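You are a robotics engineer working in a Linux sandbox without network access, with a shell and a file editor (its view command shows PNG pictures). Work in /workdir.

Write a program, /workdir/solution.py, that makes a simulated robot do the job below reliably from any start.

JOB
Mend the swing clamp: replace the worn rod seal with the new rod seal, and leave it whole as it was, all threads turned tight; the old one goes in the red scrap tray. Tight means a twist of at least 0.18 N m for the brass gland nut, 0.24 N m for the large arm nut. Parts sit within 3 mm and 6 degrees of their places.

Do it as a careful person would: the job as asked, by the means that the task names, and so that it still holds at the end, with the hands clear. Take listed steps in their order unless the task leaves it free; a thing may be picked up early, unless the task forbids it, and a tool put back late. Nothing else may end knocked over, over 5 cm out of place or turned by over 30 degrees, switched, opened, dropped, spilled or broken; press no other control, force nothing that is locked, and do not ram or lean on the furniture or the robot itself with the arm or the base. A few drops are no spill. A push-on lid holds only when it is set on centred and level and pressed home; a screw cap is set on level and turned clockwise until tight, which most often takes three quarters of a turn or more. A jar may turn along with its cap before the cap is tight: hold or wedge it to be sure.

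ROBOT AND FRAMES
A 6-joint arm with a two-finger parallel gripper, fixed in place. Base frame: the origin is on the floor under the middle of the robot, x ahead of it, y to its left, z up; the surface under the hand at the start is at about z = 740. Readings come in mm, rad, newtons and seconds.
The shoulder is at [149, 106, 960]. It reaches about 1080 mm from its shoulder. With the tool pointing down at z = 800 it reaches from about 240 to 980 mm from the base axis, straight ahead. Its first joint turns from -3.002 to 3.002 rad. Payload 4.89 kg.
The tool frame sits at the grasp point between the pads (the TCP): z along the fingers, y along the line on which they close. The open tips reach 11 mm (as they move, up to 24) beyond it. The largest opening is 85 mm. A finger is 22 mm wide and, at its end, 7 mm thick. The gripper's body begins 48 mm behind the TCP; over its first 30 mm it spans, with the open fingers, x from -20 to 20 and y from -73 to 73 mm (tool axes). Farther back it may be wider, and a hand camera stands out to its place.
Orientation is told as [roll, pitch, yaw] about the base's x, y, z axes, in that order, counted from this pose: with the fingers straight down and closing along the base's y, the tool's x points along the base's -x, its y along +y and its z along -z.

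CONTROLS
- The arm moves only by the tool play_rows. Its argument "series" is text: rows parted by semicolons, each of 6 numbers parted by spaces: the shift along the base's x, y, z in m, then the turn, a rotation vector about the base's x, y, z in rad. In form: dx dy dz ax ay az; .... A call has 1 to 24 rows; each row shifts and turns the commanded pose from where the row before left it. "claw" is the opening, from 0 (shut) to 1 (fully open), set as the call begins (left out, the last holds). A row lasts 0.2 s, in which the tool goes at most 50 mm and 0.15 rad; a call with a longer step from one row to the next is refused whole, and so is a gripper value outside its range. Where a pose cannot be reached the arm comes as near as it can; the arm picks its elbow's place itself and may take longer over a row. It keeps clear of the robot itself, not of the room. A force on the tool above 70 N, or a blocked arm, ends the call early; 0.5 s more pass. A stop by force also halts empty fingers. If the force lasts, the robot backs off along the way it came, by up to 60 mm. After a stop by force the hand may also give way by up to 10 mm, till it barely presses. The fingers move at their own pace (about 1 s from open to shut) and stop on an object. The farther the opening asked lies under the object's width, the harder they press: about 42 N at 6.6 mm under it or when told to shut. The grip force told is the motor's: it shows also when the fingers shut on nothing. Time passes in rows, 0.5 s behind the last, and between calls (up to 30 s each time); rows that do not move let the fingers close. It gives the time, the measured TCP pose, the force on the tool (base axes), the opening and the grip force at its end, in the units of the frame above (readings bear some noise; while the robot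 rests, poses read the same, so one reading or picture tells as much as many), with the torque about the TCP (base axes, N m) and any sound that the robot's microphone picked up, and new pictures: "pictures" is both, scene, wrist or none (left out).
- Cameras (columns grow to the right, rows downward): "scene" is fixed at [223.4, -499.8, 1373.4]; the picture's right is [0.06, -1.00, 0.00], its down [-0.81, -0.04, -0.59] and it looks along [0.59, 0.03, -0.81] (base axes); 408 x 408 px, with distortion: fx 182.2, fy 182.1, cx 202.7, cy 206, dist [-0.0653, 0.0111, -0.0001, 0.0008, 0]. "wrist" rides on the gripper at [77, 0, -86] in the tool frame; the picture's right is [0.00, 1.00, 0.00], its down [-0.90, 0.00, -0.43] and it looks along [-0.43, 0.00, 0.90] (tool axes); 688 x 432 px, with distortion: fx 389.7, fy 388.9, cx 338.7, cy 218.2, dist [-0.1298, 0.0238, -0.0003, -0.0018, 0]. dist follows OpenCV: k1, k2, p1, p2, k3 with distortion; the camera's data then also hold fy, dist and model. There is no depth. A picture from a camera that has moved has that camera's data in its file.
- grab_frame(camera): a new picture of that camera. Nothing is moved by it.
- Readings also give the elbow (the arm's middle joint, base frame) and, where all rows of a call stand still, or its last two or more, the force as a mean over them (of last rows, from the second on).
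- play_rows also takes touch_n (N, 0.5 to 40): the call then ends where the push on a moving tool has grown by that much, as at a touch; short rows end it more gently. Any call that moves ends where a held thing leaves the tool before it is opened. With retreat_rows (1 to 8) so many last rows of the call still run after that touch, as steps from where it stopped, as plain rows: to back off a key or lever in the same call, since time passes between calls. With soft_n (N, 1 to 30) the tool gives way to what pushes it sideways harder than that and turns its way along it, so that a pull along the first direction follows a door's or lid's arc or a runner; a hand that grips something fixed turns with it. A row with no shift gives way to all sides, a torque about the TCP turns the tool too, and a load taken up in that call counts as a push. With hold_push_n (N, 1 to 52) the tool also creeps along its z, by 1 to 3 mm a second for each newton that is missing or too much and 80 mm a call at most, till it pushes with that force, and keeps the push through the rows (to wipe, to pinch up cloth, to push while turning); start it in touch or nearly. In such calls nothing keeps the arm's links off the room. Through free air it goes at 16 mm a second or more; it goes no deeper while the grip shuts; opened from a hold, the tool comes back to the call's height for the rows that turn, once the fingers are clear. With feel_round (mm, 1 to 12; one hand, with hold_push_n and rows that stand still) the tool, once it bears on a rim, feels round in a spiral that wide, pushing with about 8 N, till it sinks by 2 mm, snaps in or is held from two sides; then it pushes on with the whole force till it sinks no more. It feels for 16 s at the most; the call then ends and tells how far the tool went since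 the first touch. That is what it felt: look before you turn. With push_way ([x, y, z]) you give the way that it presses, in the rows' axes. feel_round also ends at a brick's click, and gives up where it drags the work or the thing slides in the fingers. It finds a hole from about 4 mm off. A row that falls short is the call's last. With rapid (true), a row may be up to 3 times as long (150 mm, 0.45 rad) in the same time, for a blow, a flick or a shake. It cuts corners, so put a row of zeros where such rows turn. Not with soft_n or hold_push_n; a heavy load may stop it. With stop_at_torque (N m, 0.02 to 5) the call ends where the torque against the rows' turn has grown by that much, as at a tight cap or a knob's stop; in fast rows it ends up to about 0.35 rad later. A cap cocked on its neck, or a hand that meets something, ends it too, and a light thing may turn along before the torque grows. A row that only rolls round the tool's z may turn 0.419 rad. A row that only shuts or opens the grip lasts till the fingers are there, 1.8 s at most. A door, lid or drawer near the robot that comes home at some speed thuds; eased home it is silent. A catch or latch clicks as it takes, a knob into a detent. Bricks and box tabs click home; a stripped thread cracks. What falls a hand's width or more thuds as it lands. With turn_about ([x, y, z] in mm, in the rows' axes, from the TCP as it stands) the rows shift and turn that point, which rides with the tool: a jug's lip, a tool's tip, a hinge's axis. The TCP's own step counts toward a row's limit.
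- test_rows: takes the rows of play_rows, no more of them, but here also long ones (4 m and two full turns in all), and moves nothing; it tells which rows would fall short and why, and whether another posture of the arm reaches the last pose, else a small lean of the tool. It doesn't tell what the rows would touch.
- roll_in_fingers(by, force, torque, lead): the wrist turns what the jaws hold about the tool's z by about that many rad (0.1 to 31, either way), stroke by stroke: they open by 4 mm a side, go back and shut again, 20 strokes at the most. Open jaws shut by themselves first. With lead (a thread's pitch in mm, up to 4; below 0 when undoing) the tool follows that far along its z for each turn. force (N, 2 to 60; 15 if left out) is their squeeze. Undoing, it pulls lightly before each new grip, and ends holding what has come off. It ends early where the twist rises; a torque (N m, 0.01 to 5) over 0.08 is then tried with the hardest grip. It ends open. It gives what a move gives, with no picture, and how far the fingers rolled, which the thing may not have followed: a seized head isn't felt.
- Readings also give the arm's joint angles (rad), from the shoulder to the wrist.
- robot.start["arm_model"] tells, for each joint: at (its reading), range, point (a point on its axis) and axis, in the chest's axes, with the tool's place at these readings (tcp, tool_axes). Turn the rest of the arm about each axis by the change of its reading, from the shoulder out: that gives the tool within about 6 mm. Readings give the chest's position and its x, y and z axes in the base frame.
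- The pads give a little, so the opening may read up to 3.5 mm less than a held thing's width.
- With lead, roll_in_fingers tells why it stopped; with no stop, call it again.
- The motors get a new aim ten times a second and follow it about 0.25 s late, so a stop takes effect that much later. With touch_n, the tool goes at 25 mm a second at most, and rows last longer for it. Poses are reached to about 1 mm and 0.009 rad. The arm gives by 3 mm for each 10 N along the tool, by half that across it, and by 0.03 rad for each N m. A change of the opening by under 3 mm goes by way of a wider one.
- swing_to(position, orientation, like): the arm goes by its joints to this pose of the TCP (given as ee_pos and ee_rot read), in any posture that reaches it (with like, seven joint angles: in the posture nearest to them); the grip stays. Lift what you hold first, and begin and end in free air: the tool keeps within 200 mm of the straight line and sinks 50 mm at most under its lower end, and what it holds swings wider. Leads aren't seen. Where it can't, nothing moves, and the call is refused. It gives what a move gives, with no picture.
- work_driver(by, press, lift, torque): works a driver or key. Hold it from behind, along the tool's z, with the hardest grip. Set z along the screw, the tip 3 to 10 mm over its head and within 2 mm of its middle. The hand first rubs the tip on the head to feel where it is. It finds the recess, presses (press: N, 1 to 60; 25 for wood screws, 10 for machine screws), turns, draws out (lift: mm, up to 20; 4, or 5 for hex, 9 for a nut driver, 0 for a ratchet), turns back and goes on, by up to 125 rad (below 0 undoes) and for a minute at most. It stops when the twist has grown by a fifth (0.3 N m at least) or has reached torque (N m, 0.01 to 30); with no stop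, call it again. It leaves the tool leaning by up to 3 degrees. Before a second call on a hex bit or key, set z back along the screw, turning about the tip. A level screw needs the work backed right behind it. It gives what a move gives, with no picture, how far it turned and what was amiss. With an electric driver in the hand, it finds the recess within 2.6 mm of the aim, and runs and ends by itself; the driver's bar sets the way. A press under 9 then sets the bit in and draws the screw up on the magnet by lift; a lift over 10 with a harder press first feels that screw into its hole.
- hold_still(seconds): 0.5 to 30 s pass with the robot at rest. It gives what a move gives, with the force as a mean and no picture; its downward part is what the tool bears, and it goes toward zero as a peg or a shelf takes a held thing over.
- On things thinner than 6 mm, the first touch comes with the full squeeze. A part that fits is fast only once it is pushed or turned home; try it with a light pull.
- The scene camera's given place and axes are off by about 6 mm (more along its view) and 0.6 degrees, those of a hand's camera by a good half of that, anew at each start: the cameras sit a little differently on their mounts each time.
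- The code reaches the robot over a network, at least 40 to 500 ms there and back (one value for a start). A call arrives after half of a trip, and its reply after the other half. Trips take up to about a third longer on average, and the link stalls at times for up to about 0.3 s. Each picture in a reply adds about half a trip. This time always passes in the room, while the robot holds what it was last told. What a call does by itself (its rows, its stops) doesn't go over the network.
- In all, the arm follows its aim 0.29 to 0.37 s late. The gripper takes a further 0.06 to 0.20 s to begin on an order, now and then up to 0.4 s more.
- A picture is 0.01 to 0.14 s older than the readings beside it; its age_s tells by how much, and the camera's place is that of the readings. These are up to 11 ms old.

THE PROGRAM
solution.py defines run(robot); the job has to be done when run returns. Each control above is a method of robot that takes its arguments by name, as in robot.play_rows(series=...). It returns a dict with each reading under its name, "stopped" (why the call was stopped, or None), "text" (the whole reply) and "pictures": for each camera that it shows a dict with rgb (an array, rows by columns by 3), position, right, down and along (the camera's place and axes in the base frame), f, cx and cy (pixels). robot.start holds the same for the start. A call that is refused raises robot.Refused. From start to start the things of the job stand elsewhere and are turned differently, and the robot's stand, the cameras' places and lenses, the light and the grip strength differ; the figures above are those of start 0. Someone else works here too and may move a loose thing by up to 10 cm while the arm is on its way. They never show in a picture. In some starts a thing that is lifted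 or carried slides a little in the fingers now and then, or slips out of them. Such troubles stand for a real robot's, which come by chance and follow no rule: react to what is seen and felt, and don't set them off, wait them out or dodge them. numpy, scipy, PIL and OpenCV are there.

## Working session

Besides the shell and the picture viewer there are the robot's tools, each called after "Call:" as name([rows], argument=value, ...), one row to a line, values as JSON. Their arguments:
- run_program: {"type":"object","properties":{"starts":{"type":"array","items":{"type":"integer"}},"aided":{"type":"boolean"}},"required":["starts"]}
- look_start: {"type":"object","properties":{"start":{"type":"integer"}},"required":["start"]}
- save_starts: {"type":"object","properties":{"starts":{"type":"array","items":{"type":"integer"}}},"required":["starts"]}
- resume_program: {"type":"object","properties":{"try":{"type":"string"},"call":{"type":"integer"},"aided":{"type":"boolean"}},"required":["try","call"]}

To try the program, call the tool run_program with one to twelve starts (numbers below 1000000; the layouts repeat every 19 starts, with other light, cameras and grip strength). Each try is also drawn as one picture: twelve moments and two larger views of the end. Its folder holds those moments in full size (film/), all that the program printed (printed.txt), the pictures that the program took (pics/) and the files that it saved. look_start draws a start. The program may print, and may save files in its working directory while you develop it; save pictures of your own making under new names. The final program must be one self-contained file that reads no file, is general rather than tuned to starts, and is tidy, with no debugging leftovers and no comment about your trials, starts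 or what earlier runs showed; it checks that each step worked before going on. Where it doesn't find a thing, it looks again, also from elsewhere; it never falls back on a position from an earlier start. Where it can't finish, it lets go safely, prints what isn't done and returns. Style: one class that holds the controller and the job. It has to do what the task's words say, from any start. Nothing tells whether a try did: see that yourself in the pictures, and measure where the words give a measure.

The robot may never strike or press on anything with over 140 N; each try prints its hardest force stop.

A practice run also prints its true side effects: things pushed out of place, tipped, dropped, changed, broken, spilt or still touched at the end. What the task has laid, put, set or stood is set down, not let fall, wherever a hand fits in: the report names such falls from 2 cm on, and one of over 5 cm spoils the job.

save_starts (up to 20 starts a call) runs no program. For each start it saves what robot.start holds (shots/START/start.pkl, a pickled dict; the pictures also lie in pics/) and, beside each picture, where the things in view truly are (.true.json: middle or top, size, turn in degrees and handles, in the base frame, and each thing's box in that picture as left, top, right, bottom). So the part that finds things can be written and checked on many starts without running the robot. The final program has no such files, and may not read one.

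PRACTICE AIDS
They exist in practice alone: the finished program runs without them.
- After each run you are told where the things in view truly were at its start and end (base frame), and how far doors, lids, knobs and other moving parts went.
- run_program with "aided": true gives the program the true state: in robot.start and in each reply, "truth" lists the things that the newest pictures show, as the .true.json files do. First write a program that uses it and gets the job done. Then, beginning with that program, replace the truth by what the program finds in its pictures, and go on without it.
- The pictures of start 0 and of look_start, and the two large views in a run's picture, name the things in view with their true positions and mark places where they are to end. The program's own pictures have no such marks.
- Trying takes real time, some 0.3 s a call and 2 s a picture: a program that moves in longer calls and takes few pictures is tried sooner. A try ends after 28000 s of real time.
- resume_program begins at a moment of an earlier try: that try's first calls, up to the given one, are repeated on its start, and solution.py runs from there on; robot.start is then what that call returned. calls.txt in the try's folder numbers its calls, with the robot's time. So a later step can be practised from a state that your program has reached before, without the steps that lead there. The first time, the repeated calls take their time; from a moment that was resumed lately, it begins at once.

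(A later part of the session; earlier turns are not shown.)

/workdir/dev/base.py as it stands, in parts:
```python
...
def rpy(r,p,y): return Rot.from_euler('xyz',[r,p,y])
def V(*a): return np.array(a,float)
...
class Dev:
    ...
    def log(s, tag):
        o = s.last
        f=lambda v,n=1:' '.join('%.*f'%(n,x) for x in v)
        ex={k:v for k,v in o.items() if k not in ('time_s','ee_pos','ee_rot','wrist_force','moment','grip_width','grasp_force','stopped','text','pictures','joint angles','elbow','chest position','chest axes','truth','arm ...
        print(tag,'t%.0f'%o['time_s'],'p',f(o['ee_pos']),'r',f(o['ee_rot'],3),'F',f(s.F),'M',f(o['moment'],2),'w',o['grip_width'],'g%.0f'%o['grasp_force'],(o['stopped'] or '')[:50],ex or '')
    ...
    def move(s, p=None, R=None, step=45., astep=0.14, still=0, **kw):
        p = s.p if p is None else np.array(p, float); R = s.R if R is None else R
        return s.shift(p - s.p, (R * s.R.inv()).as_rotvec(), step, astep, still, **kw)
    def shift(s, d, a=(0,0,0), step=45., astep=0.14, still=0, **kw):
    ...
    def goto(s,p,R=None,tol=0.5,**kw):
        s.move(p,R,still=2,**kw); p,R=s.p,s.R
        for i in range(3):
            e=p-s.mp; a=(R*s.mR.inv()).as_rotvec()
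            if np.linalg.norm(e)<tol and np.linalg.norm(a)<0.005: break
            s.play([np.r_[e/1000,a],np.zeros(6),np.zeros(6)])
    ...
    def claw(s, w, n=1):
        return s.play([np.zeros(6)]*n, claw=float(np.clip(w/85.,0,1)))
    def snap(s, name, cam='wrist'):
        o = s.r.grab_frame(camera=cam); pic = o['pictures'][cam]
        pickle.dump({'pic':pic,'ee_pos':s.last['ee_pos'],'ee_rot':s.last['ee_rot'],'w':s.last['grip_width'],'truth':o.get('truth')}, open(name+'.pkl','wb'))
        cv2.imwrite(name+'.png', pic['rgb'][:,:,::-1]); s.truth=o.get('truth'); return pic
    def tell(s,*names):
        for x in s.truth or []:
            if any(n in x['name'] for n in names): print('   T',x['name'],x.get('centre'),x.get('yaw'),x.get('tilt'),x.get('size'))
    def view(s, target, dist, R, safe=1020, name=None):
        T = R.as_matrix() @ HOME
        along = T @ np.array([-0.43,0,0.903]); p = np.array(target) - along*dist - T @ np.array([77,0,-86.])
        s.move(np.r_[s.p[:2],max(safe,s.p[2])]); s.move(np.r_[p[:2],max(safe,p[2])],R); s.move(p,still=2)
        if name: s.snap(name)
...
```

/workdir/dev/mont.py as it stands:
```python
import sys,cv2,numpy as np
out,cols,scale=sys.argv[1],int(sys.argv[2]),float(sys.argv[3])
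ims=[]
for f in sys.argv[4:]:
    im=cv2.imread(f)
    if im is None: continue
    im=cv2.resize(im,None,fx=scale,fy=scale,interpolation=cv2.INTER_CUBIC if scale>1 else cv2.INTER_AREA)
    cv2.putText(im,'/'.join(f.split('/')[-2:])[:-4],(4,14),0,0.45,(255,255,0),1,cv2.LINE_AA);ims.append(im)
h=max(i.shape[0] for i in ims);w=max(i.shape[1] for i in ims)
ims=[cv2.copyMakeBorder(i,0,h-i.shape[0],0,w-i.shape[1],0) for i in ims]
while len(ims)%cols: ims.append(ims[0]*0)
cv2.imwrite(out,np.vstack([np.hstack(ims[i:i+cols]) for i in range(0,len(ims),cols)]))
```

View /workdir/pics/m.png

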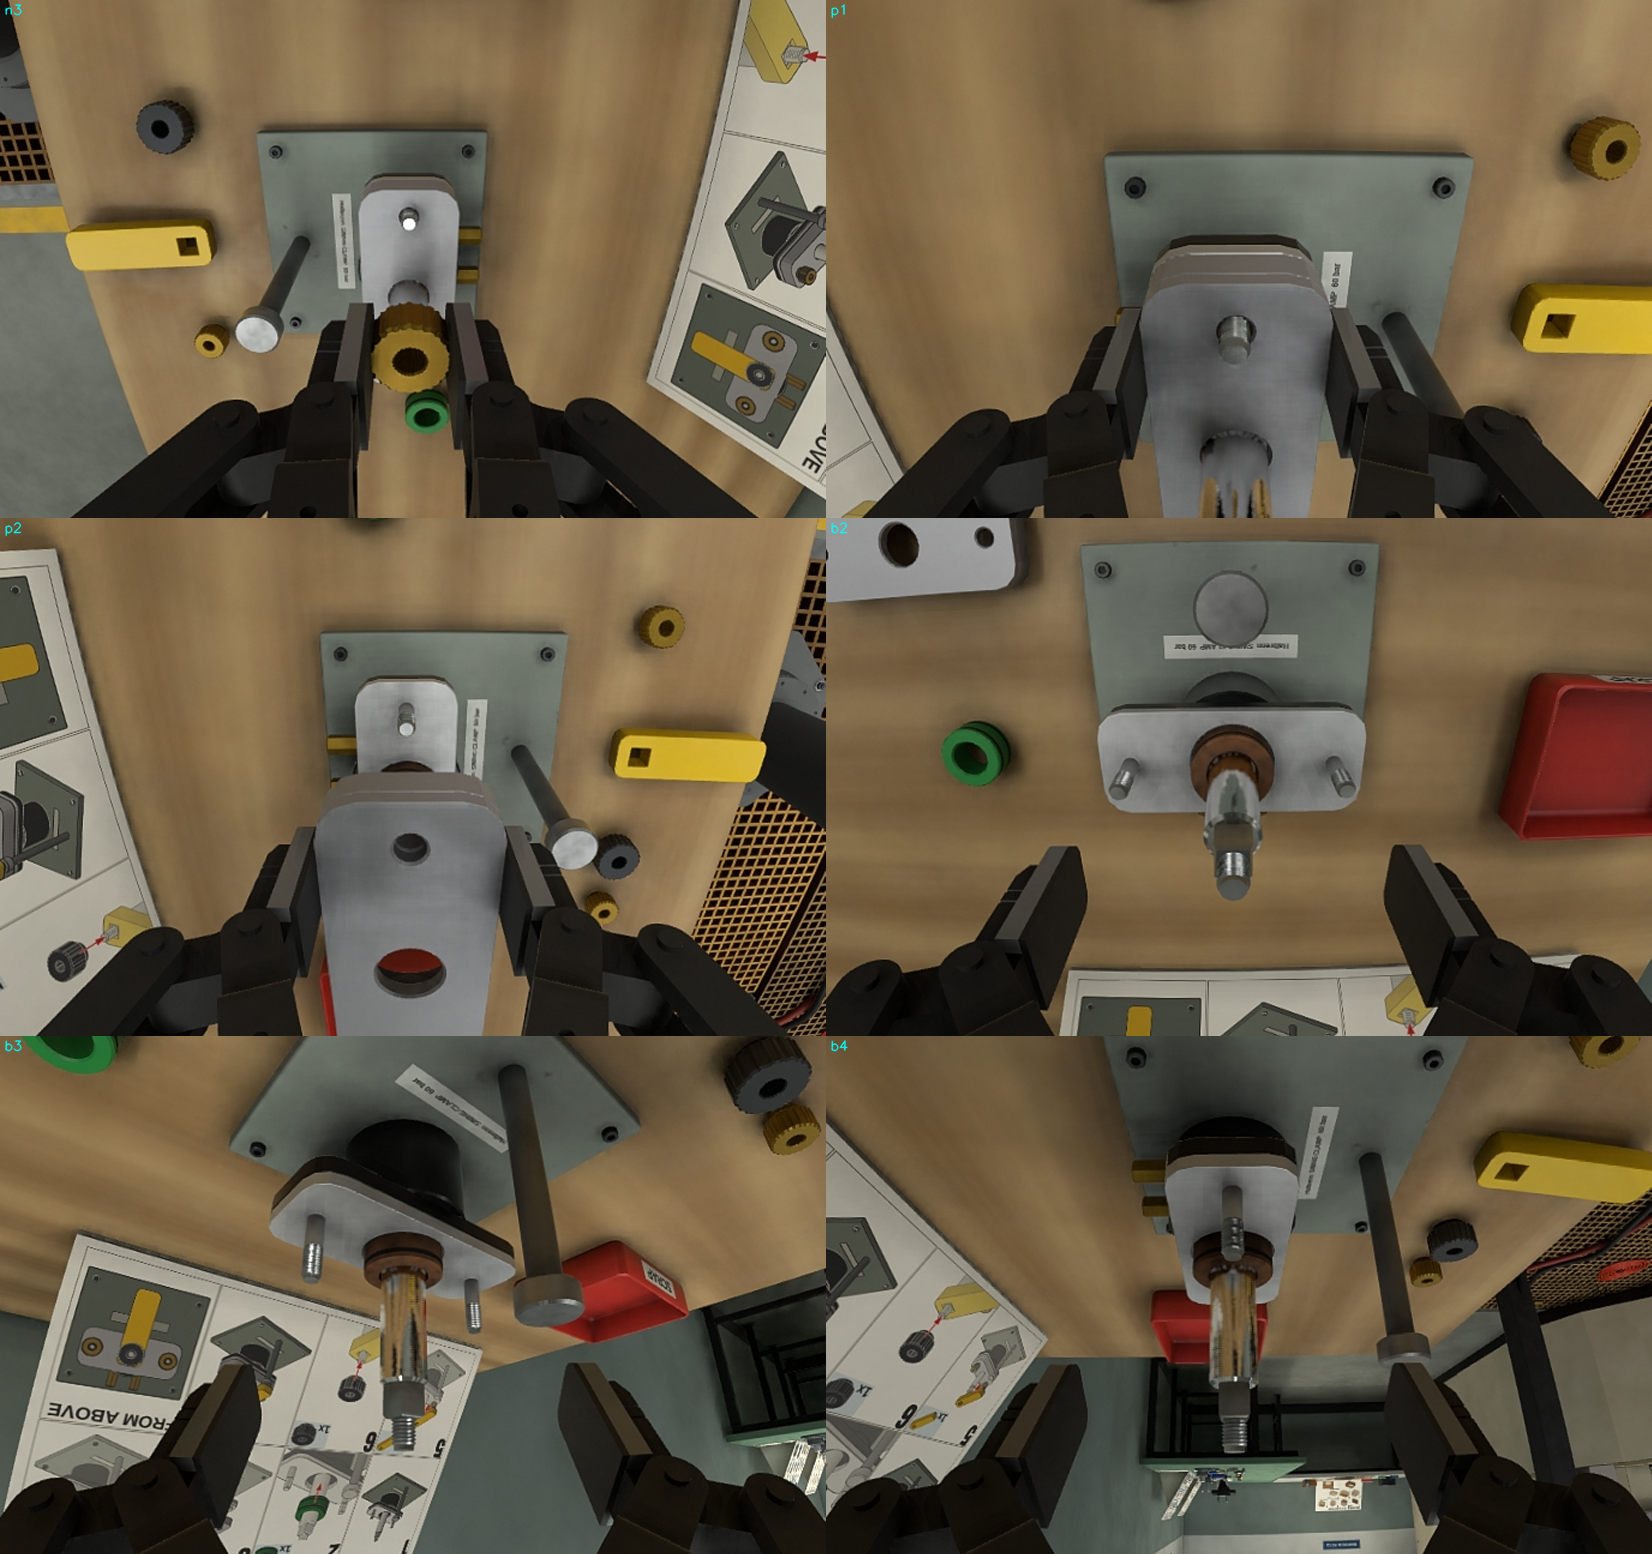

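```bash
cd /workdir; tail -1 runs/008_start0/calls.txt; cat > dev/e7.py <<'EOF'
def run(robot):
    d = Dev(robot)
    C = V(790,-220,0.)
    d.move(C+[0,0,960],rpy(0,0,-1.571),claw=44/85)
    d.goto(C+[0,0,900],tol=1.2); d.move(C+[0,0,829],step=2,touch_n=3); d.log('vertical'); d.snap('v')
    d.move(C+[0,0,960])
    th=np.radians(30)
    R=rpy(0,-th,-1.571)
    d.move(C+[0,7,960],R); d.goto(C+[0,7,900],tol=1.2); d.move(C+[0,7,833],step=3,touch_n=3); d.log('lean'); d.snap('s0')
    d.claw(0); d.log('shut'); d.snap('s1')
    for j in range(7):
        d.shift([0,0,[2,3,4,5,10,30,50][j]],step=4,still=3); d.log('  lift')
    d.snap('s2'); d.tell('worn')
    d.move([810,20,940]); d.move([810,20,800]); d.move([810,20,760],step=2,touch_n=3); d.log('tray'); d.claw(46); d.move([810,20,900]); d.snap('s3'); d.tell('worn')
    d.claw(85)
    d.view(C+[0,0,820],190,rpy(0,0,0),name='b2')
    d.view(C+[0,0,825],200,rpy(0,-0.7,0.7),name='b3')
    d.view(C+[0,0,825],200,rpy(0,-0.3,-1.57),name='b4')
    d.move(np.r_[d.p[:2],1000]); d.move(C+[-50,0,1000],rpy(0,0,0))
EOF
cat dev/base.py dev/e7.py > solution.py
```

```text
317 719.8 s play_rows
```

Call:
resume_program(try="runs/008_start0", call=317, aided=true)

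```text
start 0: the program ran to its end; ended at 805 s after 42 calls; force stops 0; side effects: none; picture: runs/009_start0/film.png
truly, at the start (base frame, mm): new rod seal middle [806.0, -373.0, 749.0], turned 136.0 degrees; gland plate middle [790.0, -220.0, 815.0], turned -90.0 degrees; clamp arm middle [755.0, -220.0, 871.0], turned -90.0 degrees; brass gland nut middle [790.0, -174.0, 833.0], turned -90.0 degrees; brass gland nut middle [790.0, -266.0, 833.0], turned -90.0 degrees; large arm nut middle [790.0, -220.0, 893.0], turned -90.0 degrees; scrap top [810.0, 20.0, 744.0], turned -90.0 degrees
truly, at the end (base frame, mm): new rod seal middle [806.0, -373.0, 749.0], turned 136.0 degrees; gland plate middle [689.0, -385.0, 749.0], turned -90.0 degrees; clamp arm middle [604.0, -220.0, 748.0], turned -90.0 degrees; brass gland nut middle [639.0, -90.0, 749.0], turned -67.0 degrees; brass gland nut middle [640.0, -301.0, 749.0], turned -67.0 degrees; large arm nut middle [639.0, -140.0, 750.0], turned 157.0 degrees; worn rod seal middle [809.0, 12.0, 753.0], turned -90.0 degrees; scrap top [810.0, 20.0, 744.0], turned -90.0 degrees; red scrap tray middle [810.0, 20.0, 755.0], turned -90.0 degrees; leaflet middle [1088.0, -140.0, 873.0], turned -90.0 degrees; red-ringed chuck middle [765.0, -605.0, 803.0], turned -90.0 degrees; yellow-ringed chuck middle [685.0, -605.0, 803.0], turned 0.0 degrees
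vertical t734 p 789.5 -220.3 845.8 r -0.002 -0.002 -1.569 F 0.9 -0.1 -0.4 M 0.01 0.00 0.02 w 44.1 g0 stopped in row 6: the force on the tool changed by 
lean t745 p 790.0 -212.9 833.6 r 0.000 -0.520 -1.569 F -0.3 0.4 0.6 M 0.02 0.01 0.00 w 44.1 g0  
shut t748 p 789.9 -212.8 833.7 r 0.000 -0.520 -1.569 F 0.1 0.0 0.1 M -0.01 0.00 -0.02 w 36.2 g42  
  lift t750 p 789.7 -212.7 835.3 r 0.000 -0.520 -1.569 F -0.2 0.1 -0.1 M -0.01 0.00 -0.02 w 36.2 g42  
  lift t752 p 789.6 -212.9 838.4 r 0.000 -0.520 -1.569 F 0.1 -0.1 0.0 M 0.00 0.03 0.02 w 36.2 g42  
  lift t754 p 789.8 -212.7 842.3 r 0.000 -0.520 -1.569 F -0.1 0.2 -0.2 M 0.00 0.02 0.02 w 36.2 g42  
  lift t756 p 789.7 -212.8 847.5 r 0.000 -0.520 -1.569 F -0.2 0.1 -0.2 M 0.00 0.01 -0.01 w 36.2 g42  
  lift t758 p 789.8 -213.1 856.9 r 0.000 -0.518 -1.569 F -0.1 2.2 -0.5 M 0.04 -0.01 0.00 w 36.2 g42  
  lift t761 p 790.1 -213.0 887.9 r 0.000 -0.520 -1.569 F -0.4 -0.0 -0.1 M -0.04 -0.02 0.01 w 36.2 g41  
  lift t765 p 789.6 -212.9 936.7 r 0.000 -0.520 -1.569 F -0.3 0.2 -0.1 M 0.01 -0.02 -0.02 w 36.2 g42  
   T worn rod seal [790.0, -220.0, 912.0] -90.0 0 [36.0, 36.0, 18.0]
tray t773 p 808.8 20.0 777.6 r 0.000 -0.527 -1.569 F -0.1 -0.4 0.9 M 0.00 0.00 -0.01 w 36.2 g42 stopped in row 13: the force on the tool changed b 
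   T worn rod seal [809.0, 12.0, 753.0] -90.0 0 [36.0, 36.0, 18.0]
```

```bash
cd /workdir/runs/009_start0; python3 ../../dev/mont.py ../../pics/m.png 3 0.9 v.png s1.png s2.png b2.png b3.png b4.png
```

```text
(no output)
```

View /workdir/pics/m.png

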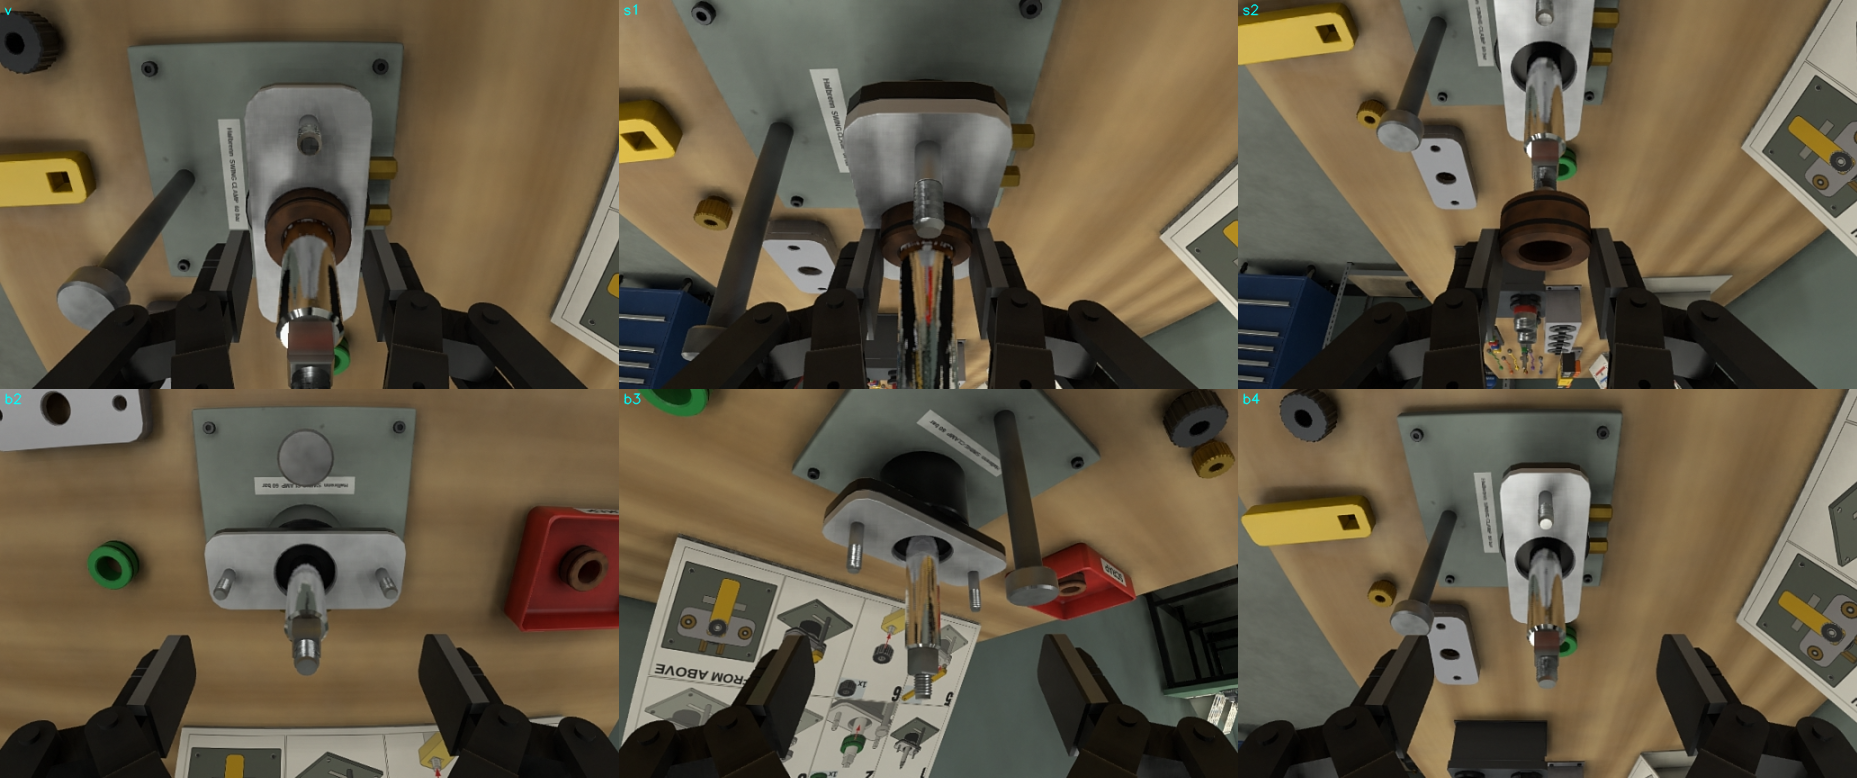

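```bash
cd /workdir; tail -1 runs/009_start0/calls.txt; cat > dev/e8.py <<'EOF'
def run(robot):
    d = Dev(robot)
    C = V(790,-220,0.)
    Z=np.zeros(6)
    th=np.radians(30)
    S=V(806,-373,0)
    R=rpy(0,th,-1.571)
    d.move(S+[0,-7,950],R,claw=50/85); d.goto(S+[0,-7,820],tol=1.2); d.snap('g0'); d.move(S+[0,-7,773.6],step=5,still=2); d.snap('g1'); d.claw(0); d.log('seal'); d.snap('g2')
    d.move(S+[0,-7,950]); d.move(C+[0,-7,950]); d.goto(C+[0,-7,935],tol=1.2); d.snap('g3'); d.tell('new')
    d.move(C+[0,-7,828],step=3,touch_n=4); d.log('in'); d.snap('g4'); d.tell('new')
    d.shift([0,0,-4],still=3); d.log('press'); d.shift([0,0,4]); d.claw(44); d.move(C+[0,-7,960])
    # plate
    P=V(689.4,-385.2,0)
    d.move(P+[0,35,960],rpy(0,0,-1.571),claw=64/85); d.goto(P+[0,35,820],tol=1.2); d.snap('p0'); d.move(P+[0,35,764.5],step=5,still=2); d.claw(0); d.log('plate'); d.snap('p1')
    d.move(P+[0,35,930]); d.goto(C+[0,35,930],tol=1.2); d.snap('p2'); d.tell('plate')
    d.move(C+[0,35,824],step=3,touch_n=4); d.log('in'); d.snap('p3'); d.tell('plate','new')
    d.shift([0,0,-4],still=3); d.log('press'); d.shift([0,0,4]); d.claw(60); d.move(C+[0,35,960])
    # brass nut
    A=1.5
    B=V(639.3,-89.7,0); N=C+[0,46,0]
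    d.move(B+[0,0,900],rpy(0,0,-1.571),claw=40/85); d.goto(B+[0,0,810],tol=1.2); d.snap('n0'); d.move(B+[0,0,767],step=5,still=2); d.claw(0); d.log('nut'); d.snap('n1')
    d.move(B+[0,0,930]); d.move(N+[0,0,930],rpy(0,0,-1.571+A/2)); d.goto(N+[0,0,870],tol=1.2); d.snap('n2'); d.tell('brass')
    d.move(N+[0,0,850],step=2,touch_n=3); d.log('touch'); d.snap('n3'); d.tell('brass')
    d.shift([0,0,-2.5],still=3); d.log('press')
    d.shift([0,0,-0.3],[0,0,-A],astep=0.38,still=3); d.log('turn')
    d.shift([0,0,5],still=3); d.log('pull'); d.shift([0,0,-5],still=3); d.log('back')
EOF
cat dev/base.py dev/e8.py > solution.py
```

```text
359 804.9 s play_rows
```

Call:
resume_program(try="runs/009_start0", call=359, aided=true)

```text
start 0: the program crashed; ended at 811 s after 3 calls; force stops 0; side effects: none; picture: runs/010_start0/film.png
truly, at the start (base frame, mm): new rod seal middle [806.0, -373.0, 749.0], turned 136.0 degrees; gland plate middle [790.0, -220.0, 815.0], turned -90.0 degrees; clamp arm middle [755.0, -220.0, 871.0], turned -90.0 degrees; brass gland nut middle [790.0, -174.0, 833.0], turned -90.0 degrees; brass gland nut middle [790.0, -266.0, 833.0], turned -90.0 degrees; large arm nut middle [790.0, -220.0, 893.0], turned -90.0 degrees; scrap top [810.0, 20.0, 744.0], turned -90.0 degrees
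truly, at the end (base frame, mm): new rod seal middle [806.0, -373.0, 749.0], turned 136.0 degrees; gland plate middle [689.0, -385.0, 749.0], turned -90.0 degrees; clamp arm middle [604.0, -220.0, 748.0], turned -90.0 degrees; brass gland nut middle [640.0, -301.0, 749.0], turned -67.0 degrees; red-ringed chuck middle [765.0, -605.0, 803.0], turned -90.0 degrees; yellow-ringed chuck middle [685.0, -605.0, 803.0], turned 0.0 degrees; green-ringed chuck middle [765.0, -685.0, 803.0], turned -90.0 degrees; blue-ringed chuck middle [685.0, -685.0, 803.0], turned 0.0 degrees; leaflet middle [1088.0, -140.0, 873.0], turned -90.0 degrees; red scrap tray middle [810.0, 20.0, 755.0], turned -90.0 degrees; collet nut middle [650.0, -775.0, 752.0], turned -90.0 degrees
Traceback (most recent call last):
  File "solution.py", line 72, in run
    d.move(S+[0,-7,950],R,claw=50/85); d.goto(S+[0,-7,820],tol=1.2); d.snap('g0'); d.move(S+[0,-7,773.6],step=5,still=2); d.snap('g1'); d.claw(0); d.log('seal'); d.snap('g2')
                                       ~~~~~~^^^^^^^^^^^^^^^^^^^^^^
  File "solution.py", line 46, in goto
    s.play([np.r_[e/1000,a],np.zeros(6),np.zeros(6)])
    ~~~~~~^^^^^^^^^^^^^^^^^^^^^^^^^^^^^^^^^^^^^^^^^^^
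  File "solution.py", line 23, in play
    s.last = s.r.play_rows(series='; '.join(' '.join('%.6f'%v for v in r) for r in rows), **kw); return s.last
             ~~~~~~~~~~~~~^^^^^^^^^^^^^^^^^^^^^^^^^^^^^^^^^^^^^^^^^^^^^^^^^^^^^^^^^^^^^^^^^^^^^
Refused: row 1 steps farther than a row can; nothing moved
```

```bash
cd /workdir/runs/010_start0; python3 ../../dev/mont.py ../../pics/m.png 3 0.9 g0.png g3.png g4.png p0.png p2.png p3.png n0.png n2.png n3.png
```

```text
[ WARN:0@0.017] global loadsave.cpp:275 findDecoder imread_('g0.png'): can't open/read file: check file path/integrity
[ WARN:0@0.017] global loadsave.cpp:275 findDecoder imread_('g3.png'): can't open/read file: check file path/integrity
[ WARN:0@0.017] global loadsave.cpp:275 findDecoder imread_('g4.png'): can't open/read file: check file path/integrity
[ WARN:0@0.017] global loadsave.cpp:275 findDecoder imread_('p0.png'): can't open/read file: check file path/integrity
[ WARN:0@0.017] global loadsave.cpp:275 findDecoder imread_('p2.png'): can't open/read file: check file path/integrity
[ WARN:0@0.017] global loadsave.cpp:275 findDecoder imread_('p3.png'): can't open/read file: check file path/integrity
[ WARN:0@0.017] global loadsave.cpp:275 findDecoder imread_('n0.png'): can't open/read file: check file path/integrity
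[ WARN:0@0.017] global loadsave.cpp:275 findDecoder imread_('n2.png'): can't open/read file: check file path/integrity
[ WARN:0@0.017] global loadsave.cpp:275 findDecoder imread_('n3.png'): can't open/read file: check file path/integrity
Traceback (most recent call last):
  File "/workdir/runs/010_start0/../../dev/mont.py", line 9, in <module>
    h=max(i.shape[0] for i in ims);w=max(i.shape[1] for i in ims)
ValueError: max() iterable argument is empty
```

View /workdir/pics/m.png

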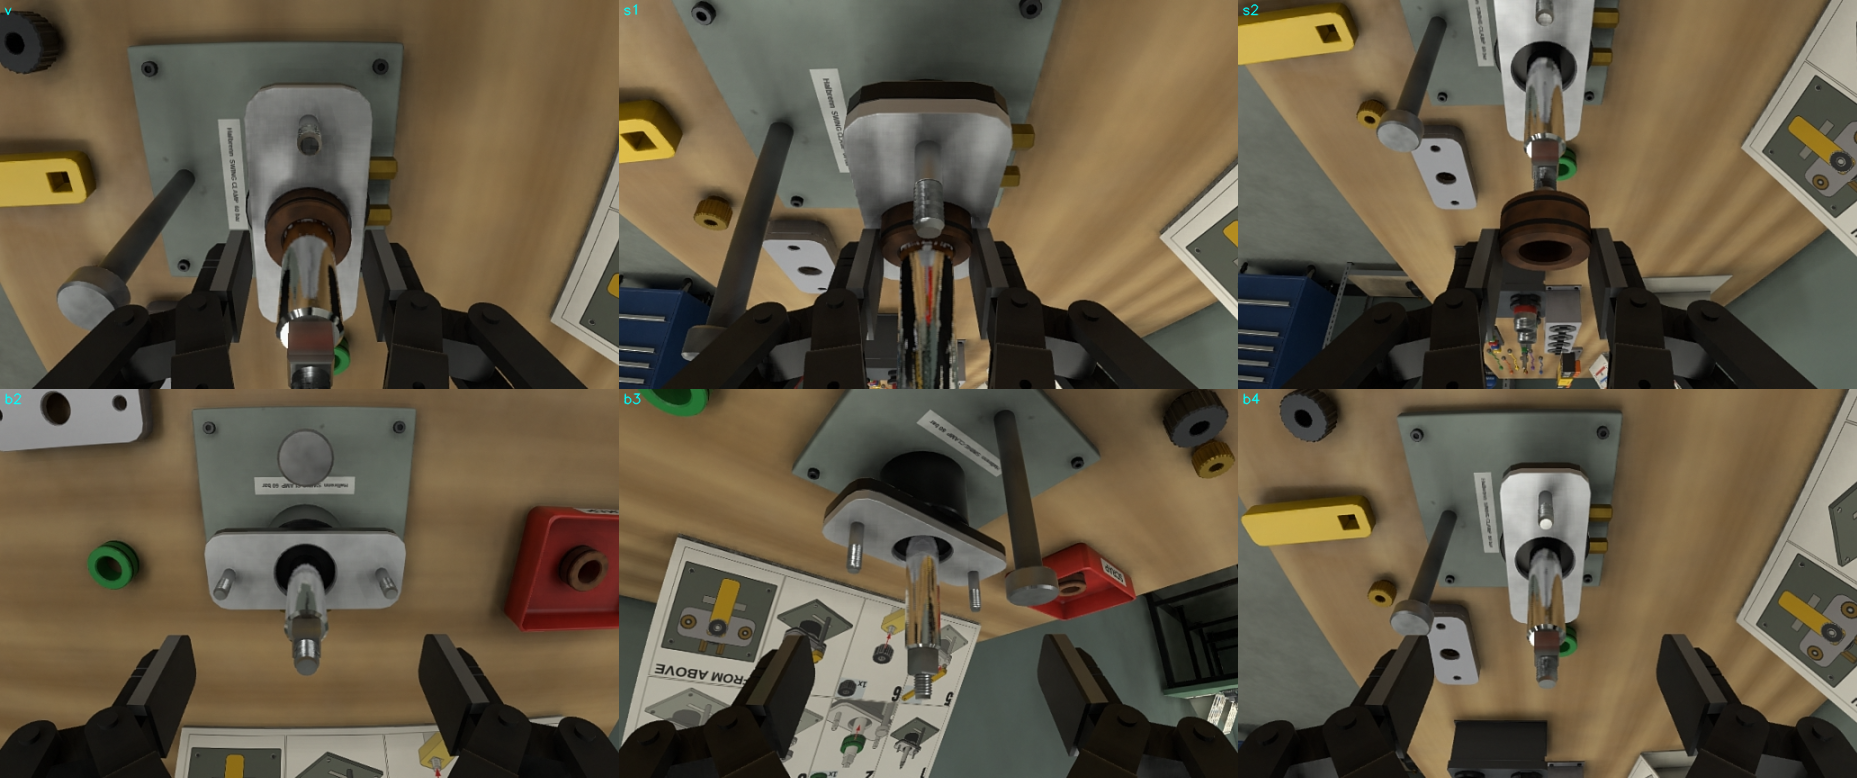

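```bash
cd /workdir; cat > dev/kin.py <<'EOF'
import numpy as np, pickle
from scipy.spatial.transform import Rotation as Rot
from scipy.optimize import least_squares
HOME = np.diag([-1.0, 1.0, -1.0])
def load(s):
    d=pickle.load(open(f'/workdir/shots/{s}/start.pkl','rb')); return d['arm_model'], np.array(d['chest position'])
def fk(m,ch,q):
    R=np.eye(3);t=np.zeros(3)
    for a,p,ax,qq in zip(m['at'],m['point'],m['axis'],q):
        r=Rot.from_rotvec(np.array(ax)*(qq-a)).as_matrix(); p=np.array(p)
        t=t+R@(p-r@p); R=R@r
    return R@np.array(m['tcp'])+t+ch, R@np.array(m['tool_axes']).T
def ik(m,ch,p,R,q0=None):
    T=R.as_matrix()@HOME
    yaw=R.as_euler('xyz')[2]; j1=np.arctan2(p[1],p[0]-60)-0.17
    q0=np.array([j1,0.7,1.0,1.7,1.57,np.clip(j1-yaw,-3,3)])
    idx=[0,1,3,4,5,6]; rg=np.array(m['range'])[idx]
    def f(x):
        q=np.zeros(7);q[idx]=x;a,b=fk(m,ch,q); return np.r_[a-p,300*Rot.from_matrix(b@T.T).as_rotvec()]
    r=least_squares(f,q0,bounds=(rg[:,0],rg[:,1])); return r.x,np.linalg.norm(r.fun)
if __name__=='__main__':
    m,ch=load(0)
    rpy=lambda r,p,y:Rot.from_euler('xyz',[r,p,y])
    def t(n,p,R):
        q,e=ik(m,ch,np.array(p,float),R); print(n,p,np.round(q,2),'err %.1f'%e)
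    t('crash',[806,-380,950],rpy(0,.52,-1.571))
    C=np.array([890,-320,0])
    for z in (910,930,950,970): t('rod',C+[0,0,z],rpy(0,0,0))
    for z in (851,870,890,900): t('far nut',C+[0,-46,z],rpy(0,0,-1.57))
    for z in (830,925,950): t('plate',C+[0,35,z],rpy(0,0,-1.57))
    for z in (833,935,960): t('seal+y',C+[0,7,z],rpy(0,.52,1.57))
    for z in (833,935,960): t('seal-x',C+[-7,0,z],rpy(0,.52,3.1))
    for s in range(19): 
        m,ch=load(s); print(s,ch,m['point'][0],end=' | ')
EOF
python3 dev/kin.py
```

```text
crash [806, -380, 950] [-0.74  1.26  0.03  0.95  1.19  0.76] err 9.1
rod [ 890 -320  910] [-0.52  1.15  0.38  1.52  1.57 -0.52] err 0.0
rod [ 890 -320  930] [-0.52  1.16  0.3   1.46  1.57 -0.52] err 0.0
rod [ 890 -320  950] [-0.52  1.19  0.19  1.38  1.57 -0.52] err 0.0
rod [ 890 -320  970] [-0.52  1.24  0.03  1.28  1.57 -0.52] err 1.7
far nut [ 890 -366  851] [-0.56  1.26  0.3   1.56  1.57  1.01] err 0.0
far nut [ 890 -366  870] [-0.56  1.27  0.23  1.5   1.57  1.01] err 0.0
far nut [ 890 -366  890] [-0.56  1.3   0.12  1.42  1.57  1.01] err 0.0
far nut [ 890 -366  900] [-0.56  1.33  0.03  1.37  1.57  1.01] err 0.6
plate [ 890 -285  830] [-0.48  1.12  0.64  1.76  1.57  1.09] err 0.0
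plate [ 890 -285  925] [-0.48  1.08  0.47  1.55  1.57  1.09] err 0.0
plate [ 890 -285  950] [-0.48  1.09  0.39  1.48  1.57  1.09] err 0.0
seal+y [ 890 -313  833] [-0.39  1.09  0.84  2.14  2.05 -2.01] err 0.0
seal+y [ 890 -313  935] [-0.39  1.    0.74  1.95  2.05 -2.01] err 0.0
seal+y [ 890 -313  960] [-0.39  0.99  0.7   1.9   2.05 -2.01] err 0.0
seal-x [ 883 -320  833] [-0.5   0.94  1.24  2.74  1.46 -3.05] err 156.4
seal-x [ 883 -320  935] [-0.5   0.81  1.19  2.56  1.46 -3.05] err 156.4
seal-x [ 883 -320  960] [-0.5   0.79  1.17  2.52  1.46 -3.05] err 156.4
0 [ -0.   -0.  960.1] [60.0, 0.0, 0.0] | 1 [-2.0e-01 -0.0e+00  9.6e+02] [60.0, 0.0, 0.0] | 2 [-0.000e+00 -1.000e-01  9.602e+02] [60.0, 0.0, 0.0] | 3 [-2.000e-01 -1.000e-01  9.602e+02] [60.0, 0.0, 0.0] | 4 [1.000e-01 1.000e-01 9.599e+02] [60.0, 0.0, 0.0] | 5 [  0.    0.  960.1] [60.0, 0.0, 0.0] | 6 [1.000e-01 1.000e-01 9.601e+02] [60.0, 0.0, 0.0] | 7 [  0.    0.  960.2] [60.0, 0.0, 0.0] | 8 [-0.000e+00 -1.000e-01  9.601e+02] [60.0, 0.0, 0.0] | 9 [ 0.000e+00 -1.000e-01  9.599e+02] [60.0, 0.0, 0.0] | 10 [ -0.    0.  959.9] [60.0, 0.0, 0.0] | 11 [ 1.0e-01 -1.0e-01  9.6e+02] [60.0, 0.0, 0.0] | 12 [ 2.000e-01 -3.000e-01  9.601e+02] [60.0, 0.0, 0.0] | 13 [-1.000e-01 -1.000e-01  9.601e+02] [60.0, 0.0, 0.0] | 14 [1.000e-01 1.000e-01 9.601e+02] [60.0, 0.0, 0.0] | 15 [1.000e-01 0.000e+00 9.601e+02] [60.0, 0.0, 0.0] | 16 [-1.000e-01  0.000e+00  9.601e+02] [60.0, 0.0, 0.0] | 17 [ 3.000e-01 -0.000e+00  9.601e+02] [60.0, 0.0, 0.0] | 18 [-1.000e-01 -1.000e-01  9.599e+02] [60.0, 0.0, 0.0] | 
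```

```bash
cd /workdir; python3 - <<'EOF'
s=open('dev/e8.py').read()
s=s.replace("R=rpy(0,th,-1.571)","R=rpy(0,-th,0)")
s=s.replace("S+[0,-7,","S+[-7,0,").replace("d.move(C+[0,-7,950]);","d.move(C+[0,7,950],rpy(0,-th,-1.571));").replace("C+[0,-7,","C+[0,7,")
open('dev/e8.py','w').write(s)
EOF
cat dev/base.py dev/e8.py > solution.py
```

```text
(no output)
```

Call:
resume_program(try="runs/009_start0", call=359, aided=true)

```text
start 0: the program ran to its end; ended at 902 s after 57 calls; force stops 0; side effects: cl nut0 is still touched; picture: runs/011_start0/film.png
truly, at the start (base frame, mm): new rod seal middle [806.0, -373.0, 749.0], turned 136.0 degrees; gland plate middle [790.0, -220.0, 815.0], turned -90.0 degrees; clamp arm middle [755.0, -220.0, 871.0], turned -90.0 degrees; brass gland nut middle [790.0, -174.0, 833.0], turned -90.0 degrees; brass gland nut middle [790.0, -266.0, 833.0], turned -90.0 degrees; large arm nut middle [790.0, -220.0, 893.0], turned -90.0 degrees; scrap top [810.0, 20.0, 744.0], turned -90.0 degrees
truly, at the end (base frame, mm): gland plate middle [790.0, -220.0, 815.0], turned -90.0 degrees; clamp arm middle [604.0, -220.0, 748.0], turned -90.0 degrees; brass gland nut middle [790.0, -175.0, 841.0], turned -110.0 degrees; brass gland nut middle [640.0, -301.0, 749.0], turned -67.0 degrees; large arm nut middle [639.0, -140.0, 750.0], turned 157.0 degrees; worn rod seal middle [809.0, 12.0, 753.0], turned -90.0 degrees; scrap top [810.0, 20.0, 744.0], turned -90.0 degrees; red scrap tray middle [810.0, 20.0, 755.0], turned -90.0 degrees; leaflet middle [1088.0, -140.0, 873.0], turned -90.0 degrees; red-ringed chuck middle [765.0, -605.0, 803.0], turned -90.0 degrees; yellow-ringed chuck middle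 [685.0, -605.0, 803.0], turned 0.0 degrees
seal t820 p 797.5 -373.0 773.8 r 0.002 -0.525 0.003 F -0.1 -0.1 0.1 M 0.01 -0.04 -0.04 w 34.6 g42  
   T new rod seal [790.0, -222.0, 910.0] 46.0 1 [36.0, 36.0, 18.0]
in t835 p 790.3 -213.2 900.4 r -0.007 -0.519 -1.565 F -0.3 1.3 0.3 M 0.01 0.02 -0.02 w 34.6 g42 stopped in row 13: the force on the tool changed b 
   T new rod seal [790.0, -222.0, 876.0] 46.0 1 [36.0, 36.0, 18.0]
press t838 p 790.5 -212.6 899.8 r -0.005 -0.518 -1.565 F -1.1 1.8 5.7 M 0.05 0.07 -0.04 w 34.6 g42  
plate t856 p 690.1 -350.0 764.6 r 0.000 0.003 -1.574 F -0.1 0.1 0.3 M 0.01 0.10 -0.08 w 50.1 g42  
   T gland plate [790.0, -220.0, 915.0] -91.0 0 [120.0, 50.0, 18.0]
in t869 p 790.6 -185.0 856.9 r -0.002 -0.002 -1.575 F 0.1 0.1 -2.3 M 0.09 0.03 0.01 w 50.1 g41 stopped in row 4: the force on the tool changed by 
   T new rod seal [790.0, -220.0, 809.0] 43.0 0 [36.0, 36.0, 18.0]
   T gland plate [790.0, -220.0, 841.0] -91.0 0 [120.0, 50.0, 18.0]
press t871 p 790.4 -184.6 852.9 r -0.002 -0.002 -1.575 F -0.1 0.1 -2.4 M 0.11 -0.02 0.02 w 50.1 g41  
nut t885 p 640.0 -89.4 766.3 r -0.002 -0.001 -1.574 F 0.0 -0.1 -0.1 M -0.01 0.01 0.00 w 22.1 g42  
   T brass gland nut [793.0, -176.0, 856.0] -25.0 0 [24.0, 24.0, 18.0]
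   T brass gland nut [640.0, -301.0, 749.0] -67.0 0 [24.0, 24.0, 18.0]
touch t894 p 790.7 -174.4 857.7 r 0.001 0.000 -0.825 F 0.1 -0.8 -0.6 M -0.01 -0.03 -0.02 w 22.1 g42 stopped in row 9: the force on the tool changed by 
   T brass gland nut [793.0, -176.0, 843.0] -25.0 0 [24.0, 24.0, 18.0]
   T brass gland nut [640.0, -301.0, 749.0] -67.0 0 [24.0, 24.0, 18.0]
press t896 p 790.7 -174.4 857.7 r 0.001 0.000 -0.825 F -0.6 0.4 4.1 M -0.02 0.06 0.01 w 22.1 g42  
turn t898 p 791.2 -172.9 855.1 r 0.000 0.003 -2.319 F 1.2 2.5 2.6 M -0.07 0.06 -0.01 w 22.1 g42  
pull t900 p 790.2 -174.4 859.9 r -0.002 0.003 -2.321 F 0.8 0.6 -1.6 M -0.05 0.02 0.01 w 22.1 g42  
back t902 p 790.8 -173.6 855.1 r -0.002 -0.005 -2.321 F 0.5 0.6 1.6 M -0.03 -0.02 0.03 w 22.1 g42
```

```bash
cd /workdir/runs/011_start0; python3 ../../dev/mont.py ../../pics/m.png 3 0.9 g0.png g3.png g4.png p0.png p2.png p3.png n0.png n2.png n3.png
```

```text
(no output)
```

View /workdir/pics/m.png

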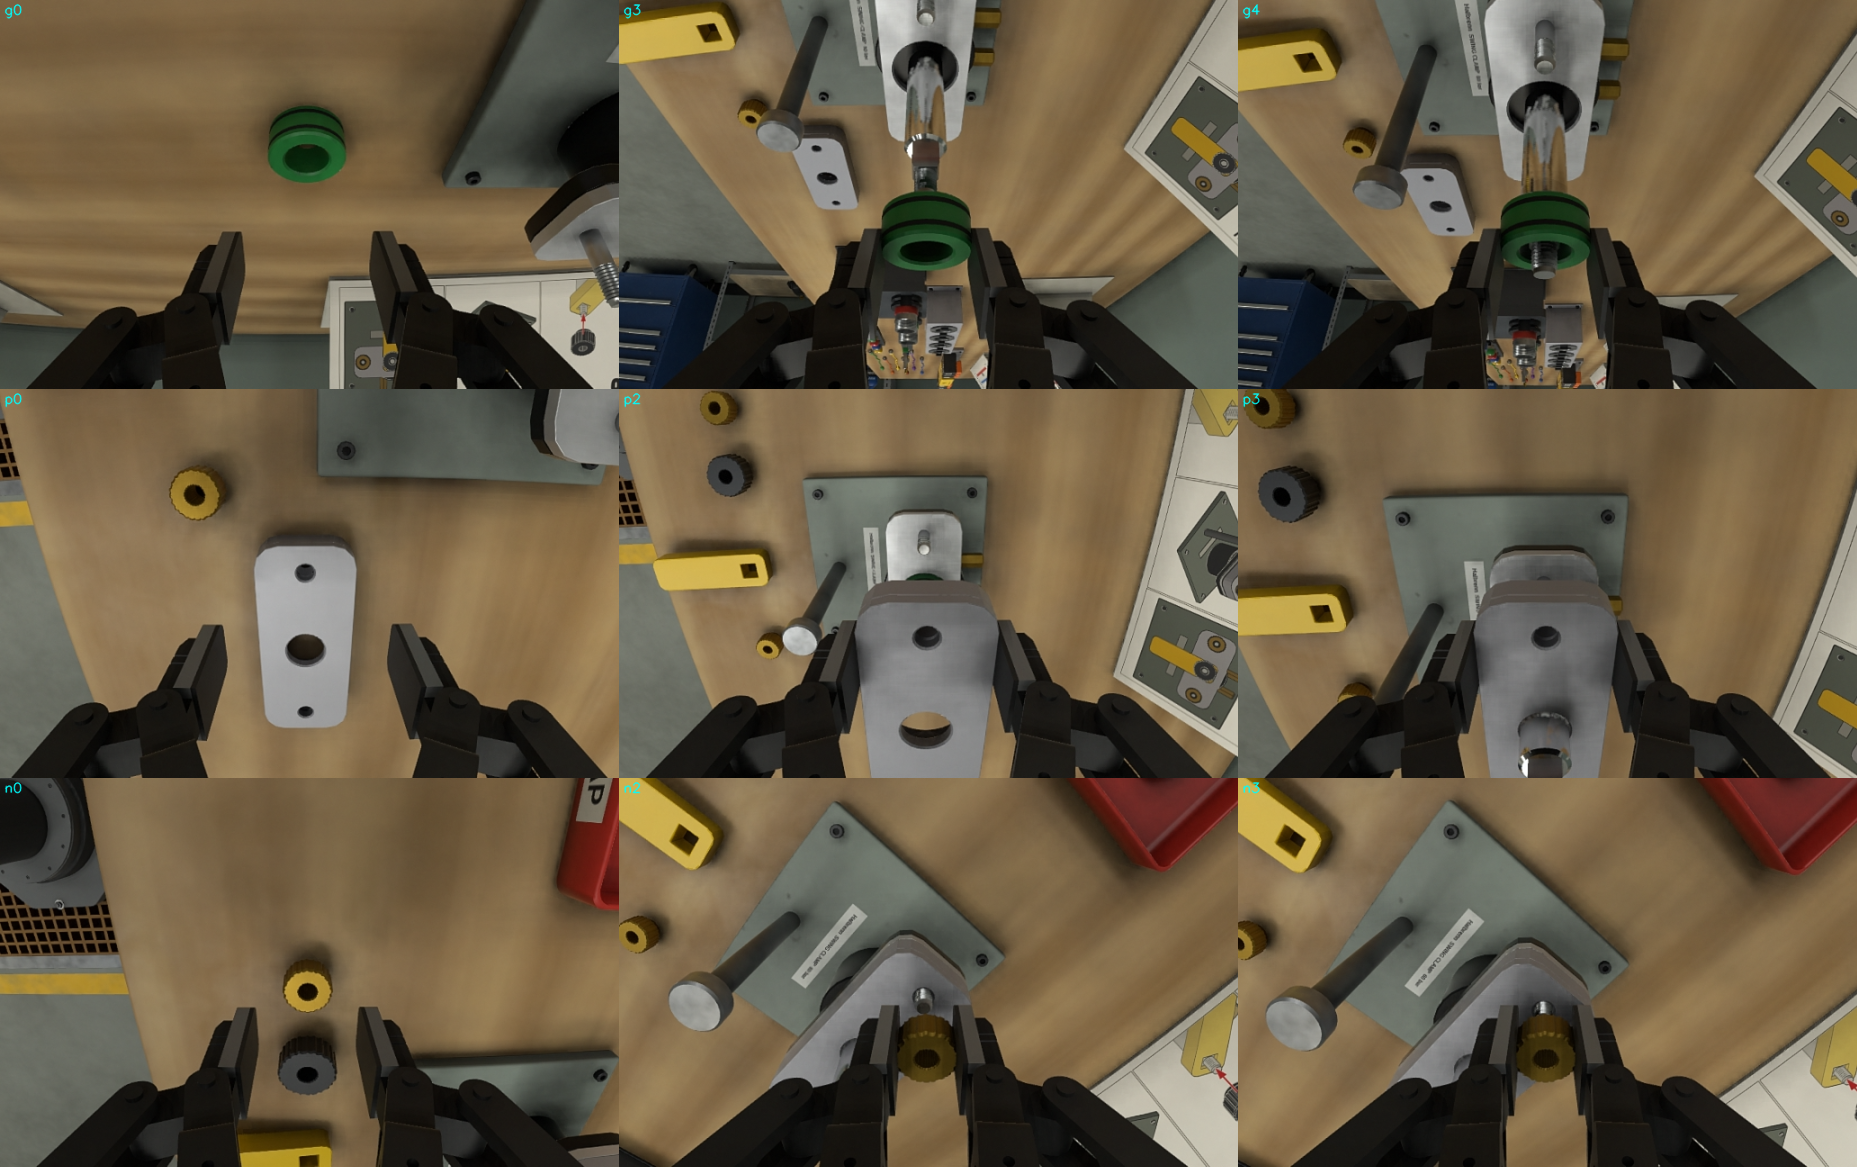

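```bash
cd /workdir; cat > dev/crop.py <<'EOF'
import sys,cv2,numpy as np
out,cols,scale=sys.argv[1],int(sys.argv[2]),float(sys.argv[3]); x0,y0,x1,y1=map(int,sys.argv[4].split(','))
ims=[]
for f in sys.argv[5:]:
    im=cv2.imread(f)[y0:y1,x0:x1]
    im=cv2.resize(im,None,fx=scale,fy=scale,interpolation=cv2.INTER_CUBIC)
    im=(255*(im/255.)**0.7).astype(np.uint8)
    cv2.putText(im,'/'.join(f.split('/')[-2:])[:-4],(4,14),0,0.45,(255,255,0),1,cv2.LINE_AA);ims.append(im)
while len(ims)%cols: ims.append(ims[0]*0)
cv2.imwrite(out,np.vstack([np.hstack(ims[i:i+cols]) for i in range(0,len(ims),cols)]))
EOF
cd runs; python3 ../dev/crop.py ../pics/m.png 4 2.6 270,230,420,380 011_start0/n1.png 011_start0/n2.png 008_start0/n3.png 007_start0/n1.png 006_start0/n0.png 006_start0/n1.png 011_start0/g2.png 011_start0/g3.png; python3 -c "
import pickle
for f in ['011_start0/n0','011_start0/n1','011_start0/n2','008_start0/n3','007_start0/n1']:
    d=pickle.load(open(f+'.pkl','rb')); print(f,d['ee_pos'],d['ee_rot'],[(x['centre'],x['yaw'],x['tilt']) for x in d['truth'] if 'brass' in x['name']])
"
```

```text
011_start0/n0 [638.8, -89.8, 809.7] [-0.002, -0.001, -1.574] [([639.0, -90.0, 749.0], -67.0, 0), ([640.0, -301.0, 749.0], -67.0, 0)]
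011_start0/n1 [640.0, -89.4, 766.3] [-0.002, -0.001, -1.574] [([640.0, -90.0, 749.0], -68.0, 0), ([640.0, -301.0, 749.0], -67.0, 0)]
011_start0/n2 [790.7, -173.7, 870.3] [0.001, 0.0, -0.825] [([793.0, -176.0, 856.0], -25.0, 0), ([640.0, -301.0, 749.0], -67.0, 0)]
008_start0/n3 [789.1, -173.7, 946.9] [0.002, 0.0, -1.569] [([789.0, -174.0, 929.0], -68.0, 0), ([640.0, -301.0, 749.0], -67.0, 0)]
007_start0/n1 [790.2, -265.8, 946.9] [-0.002, -0.004, -1.565] [([790.0, -174.0, 840.0], -115.0, 0), ([790.0, -266.0, 927.0], -67.0, 0)]
```

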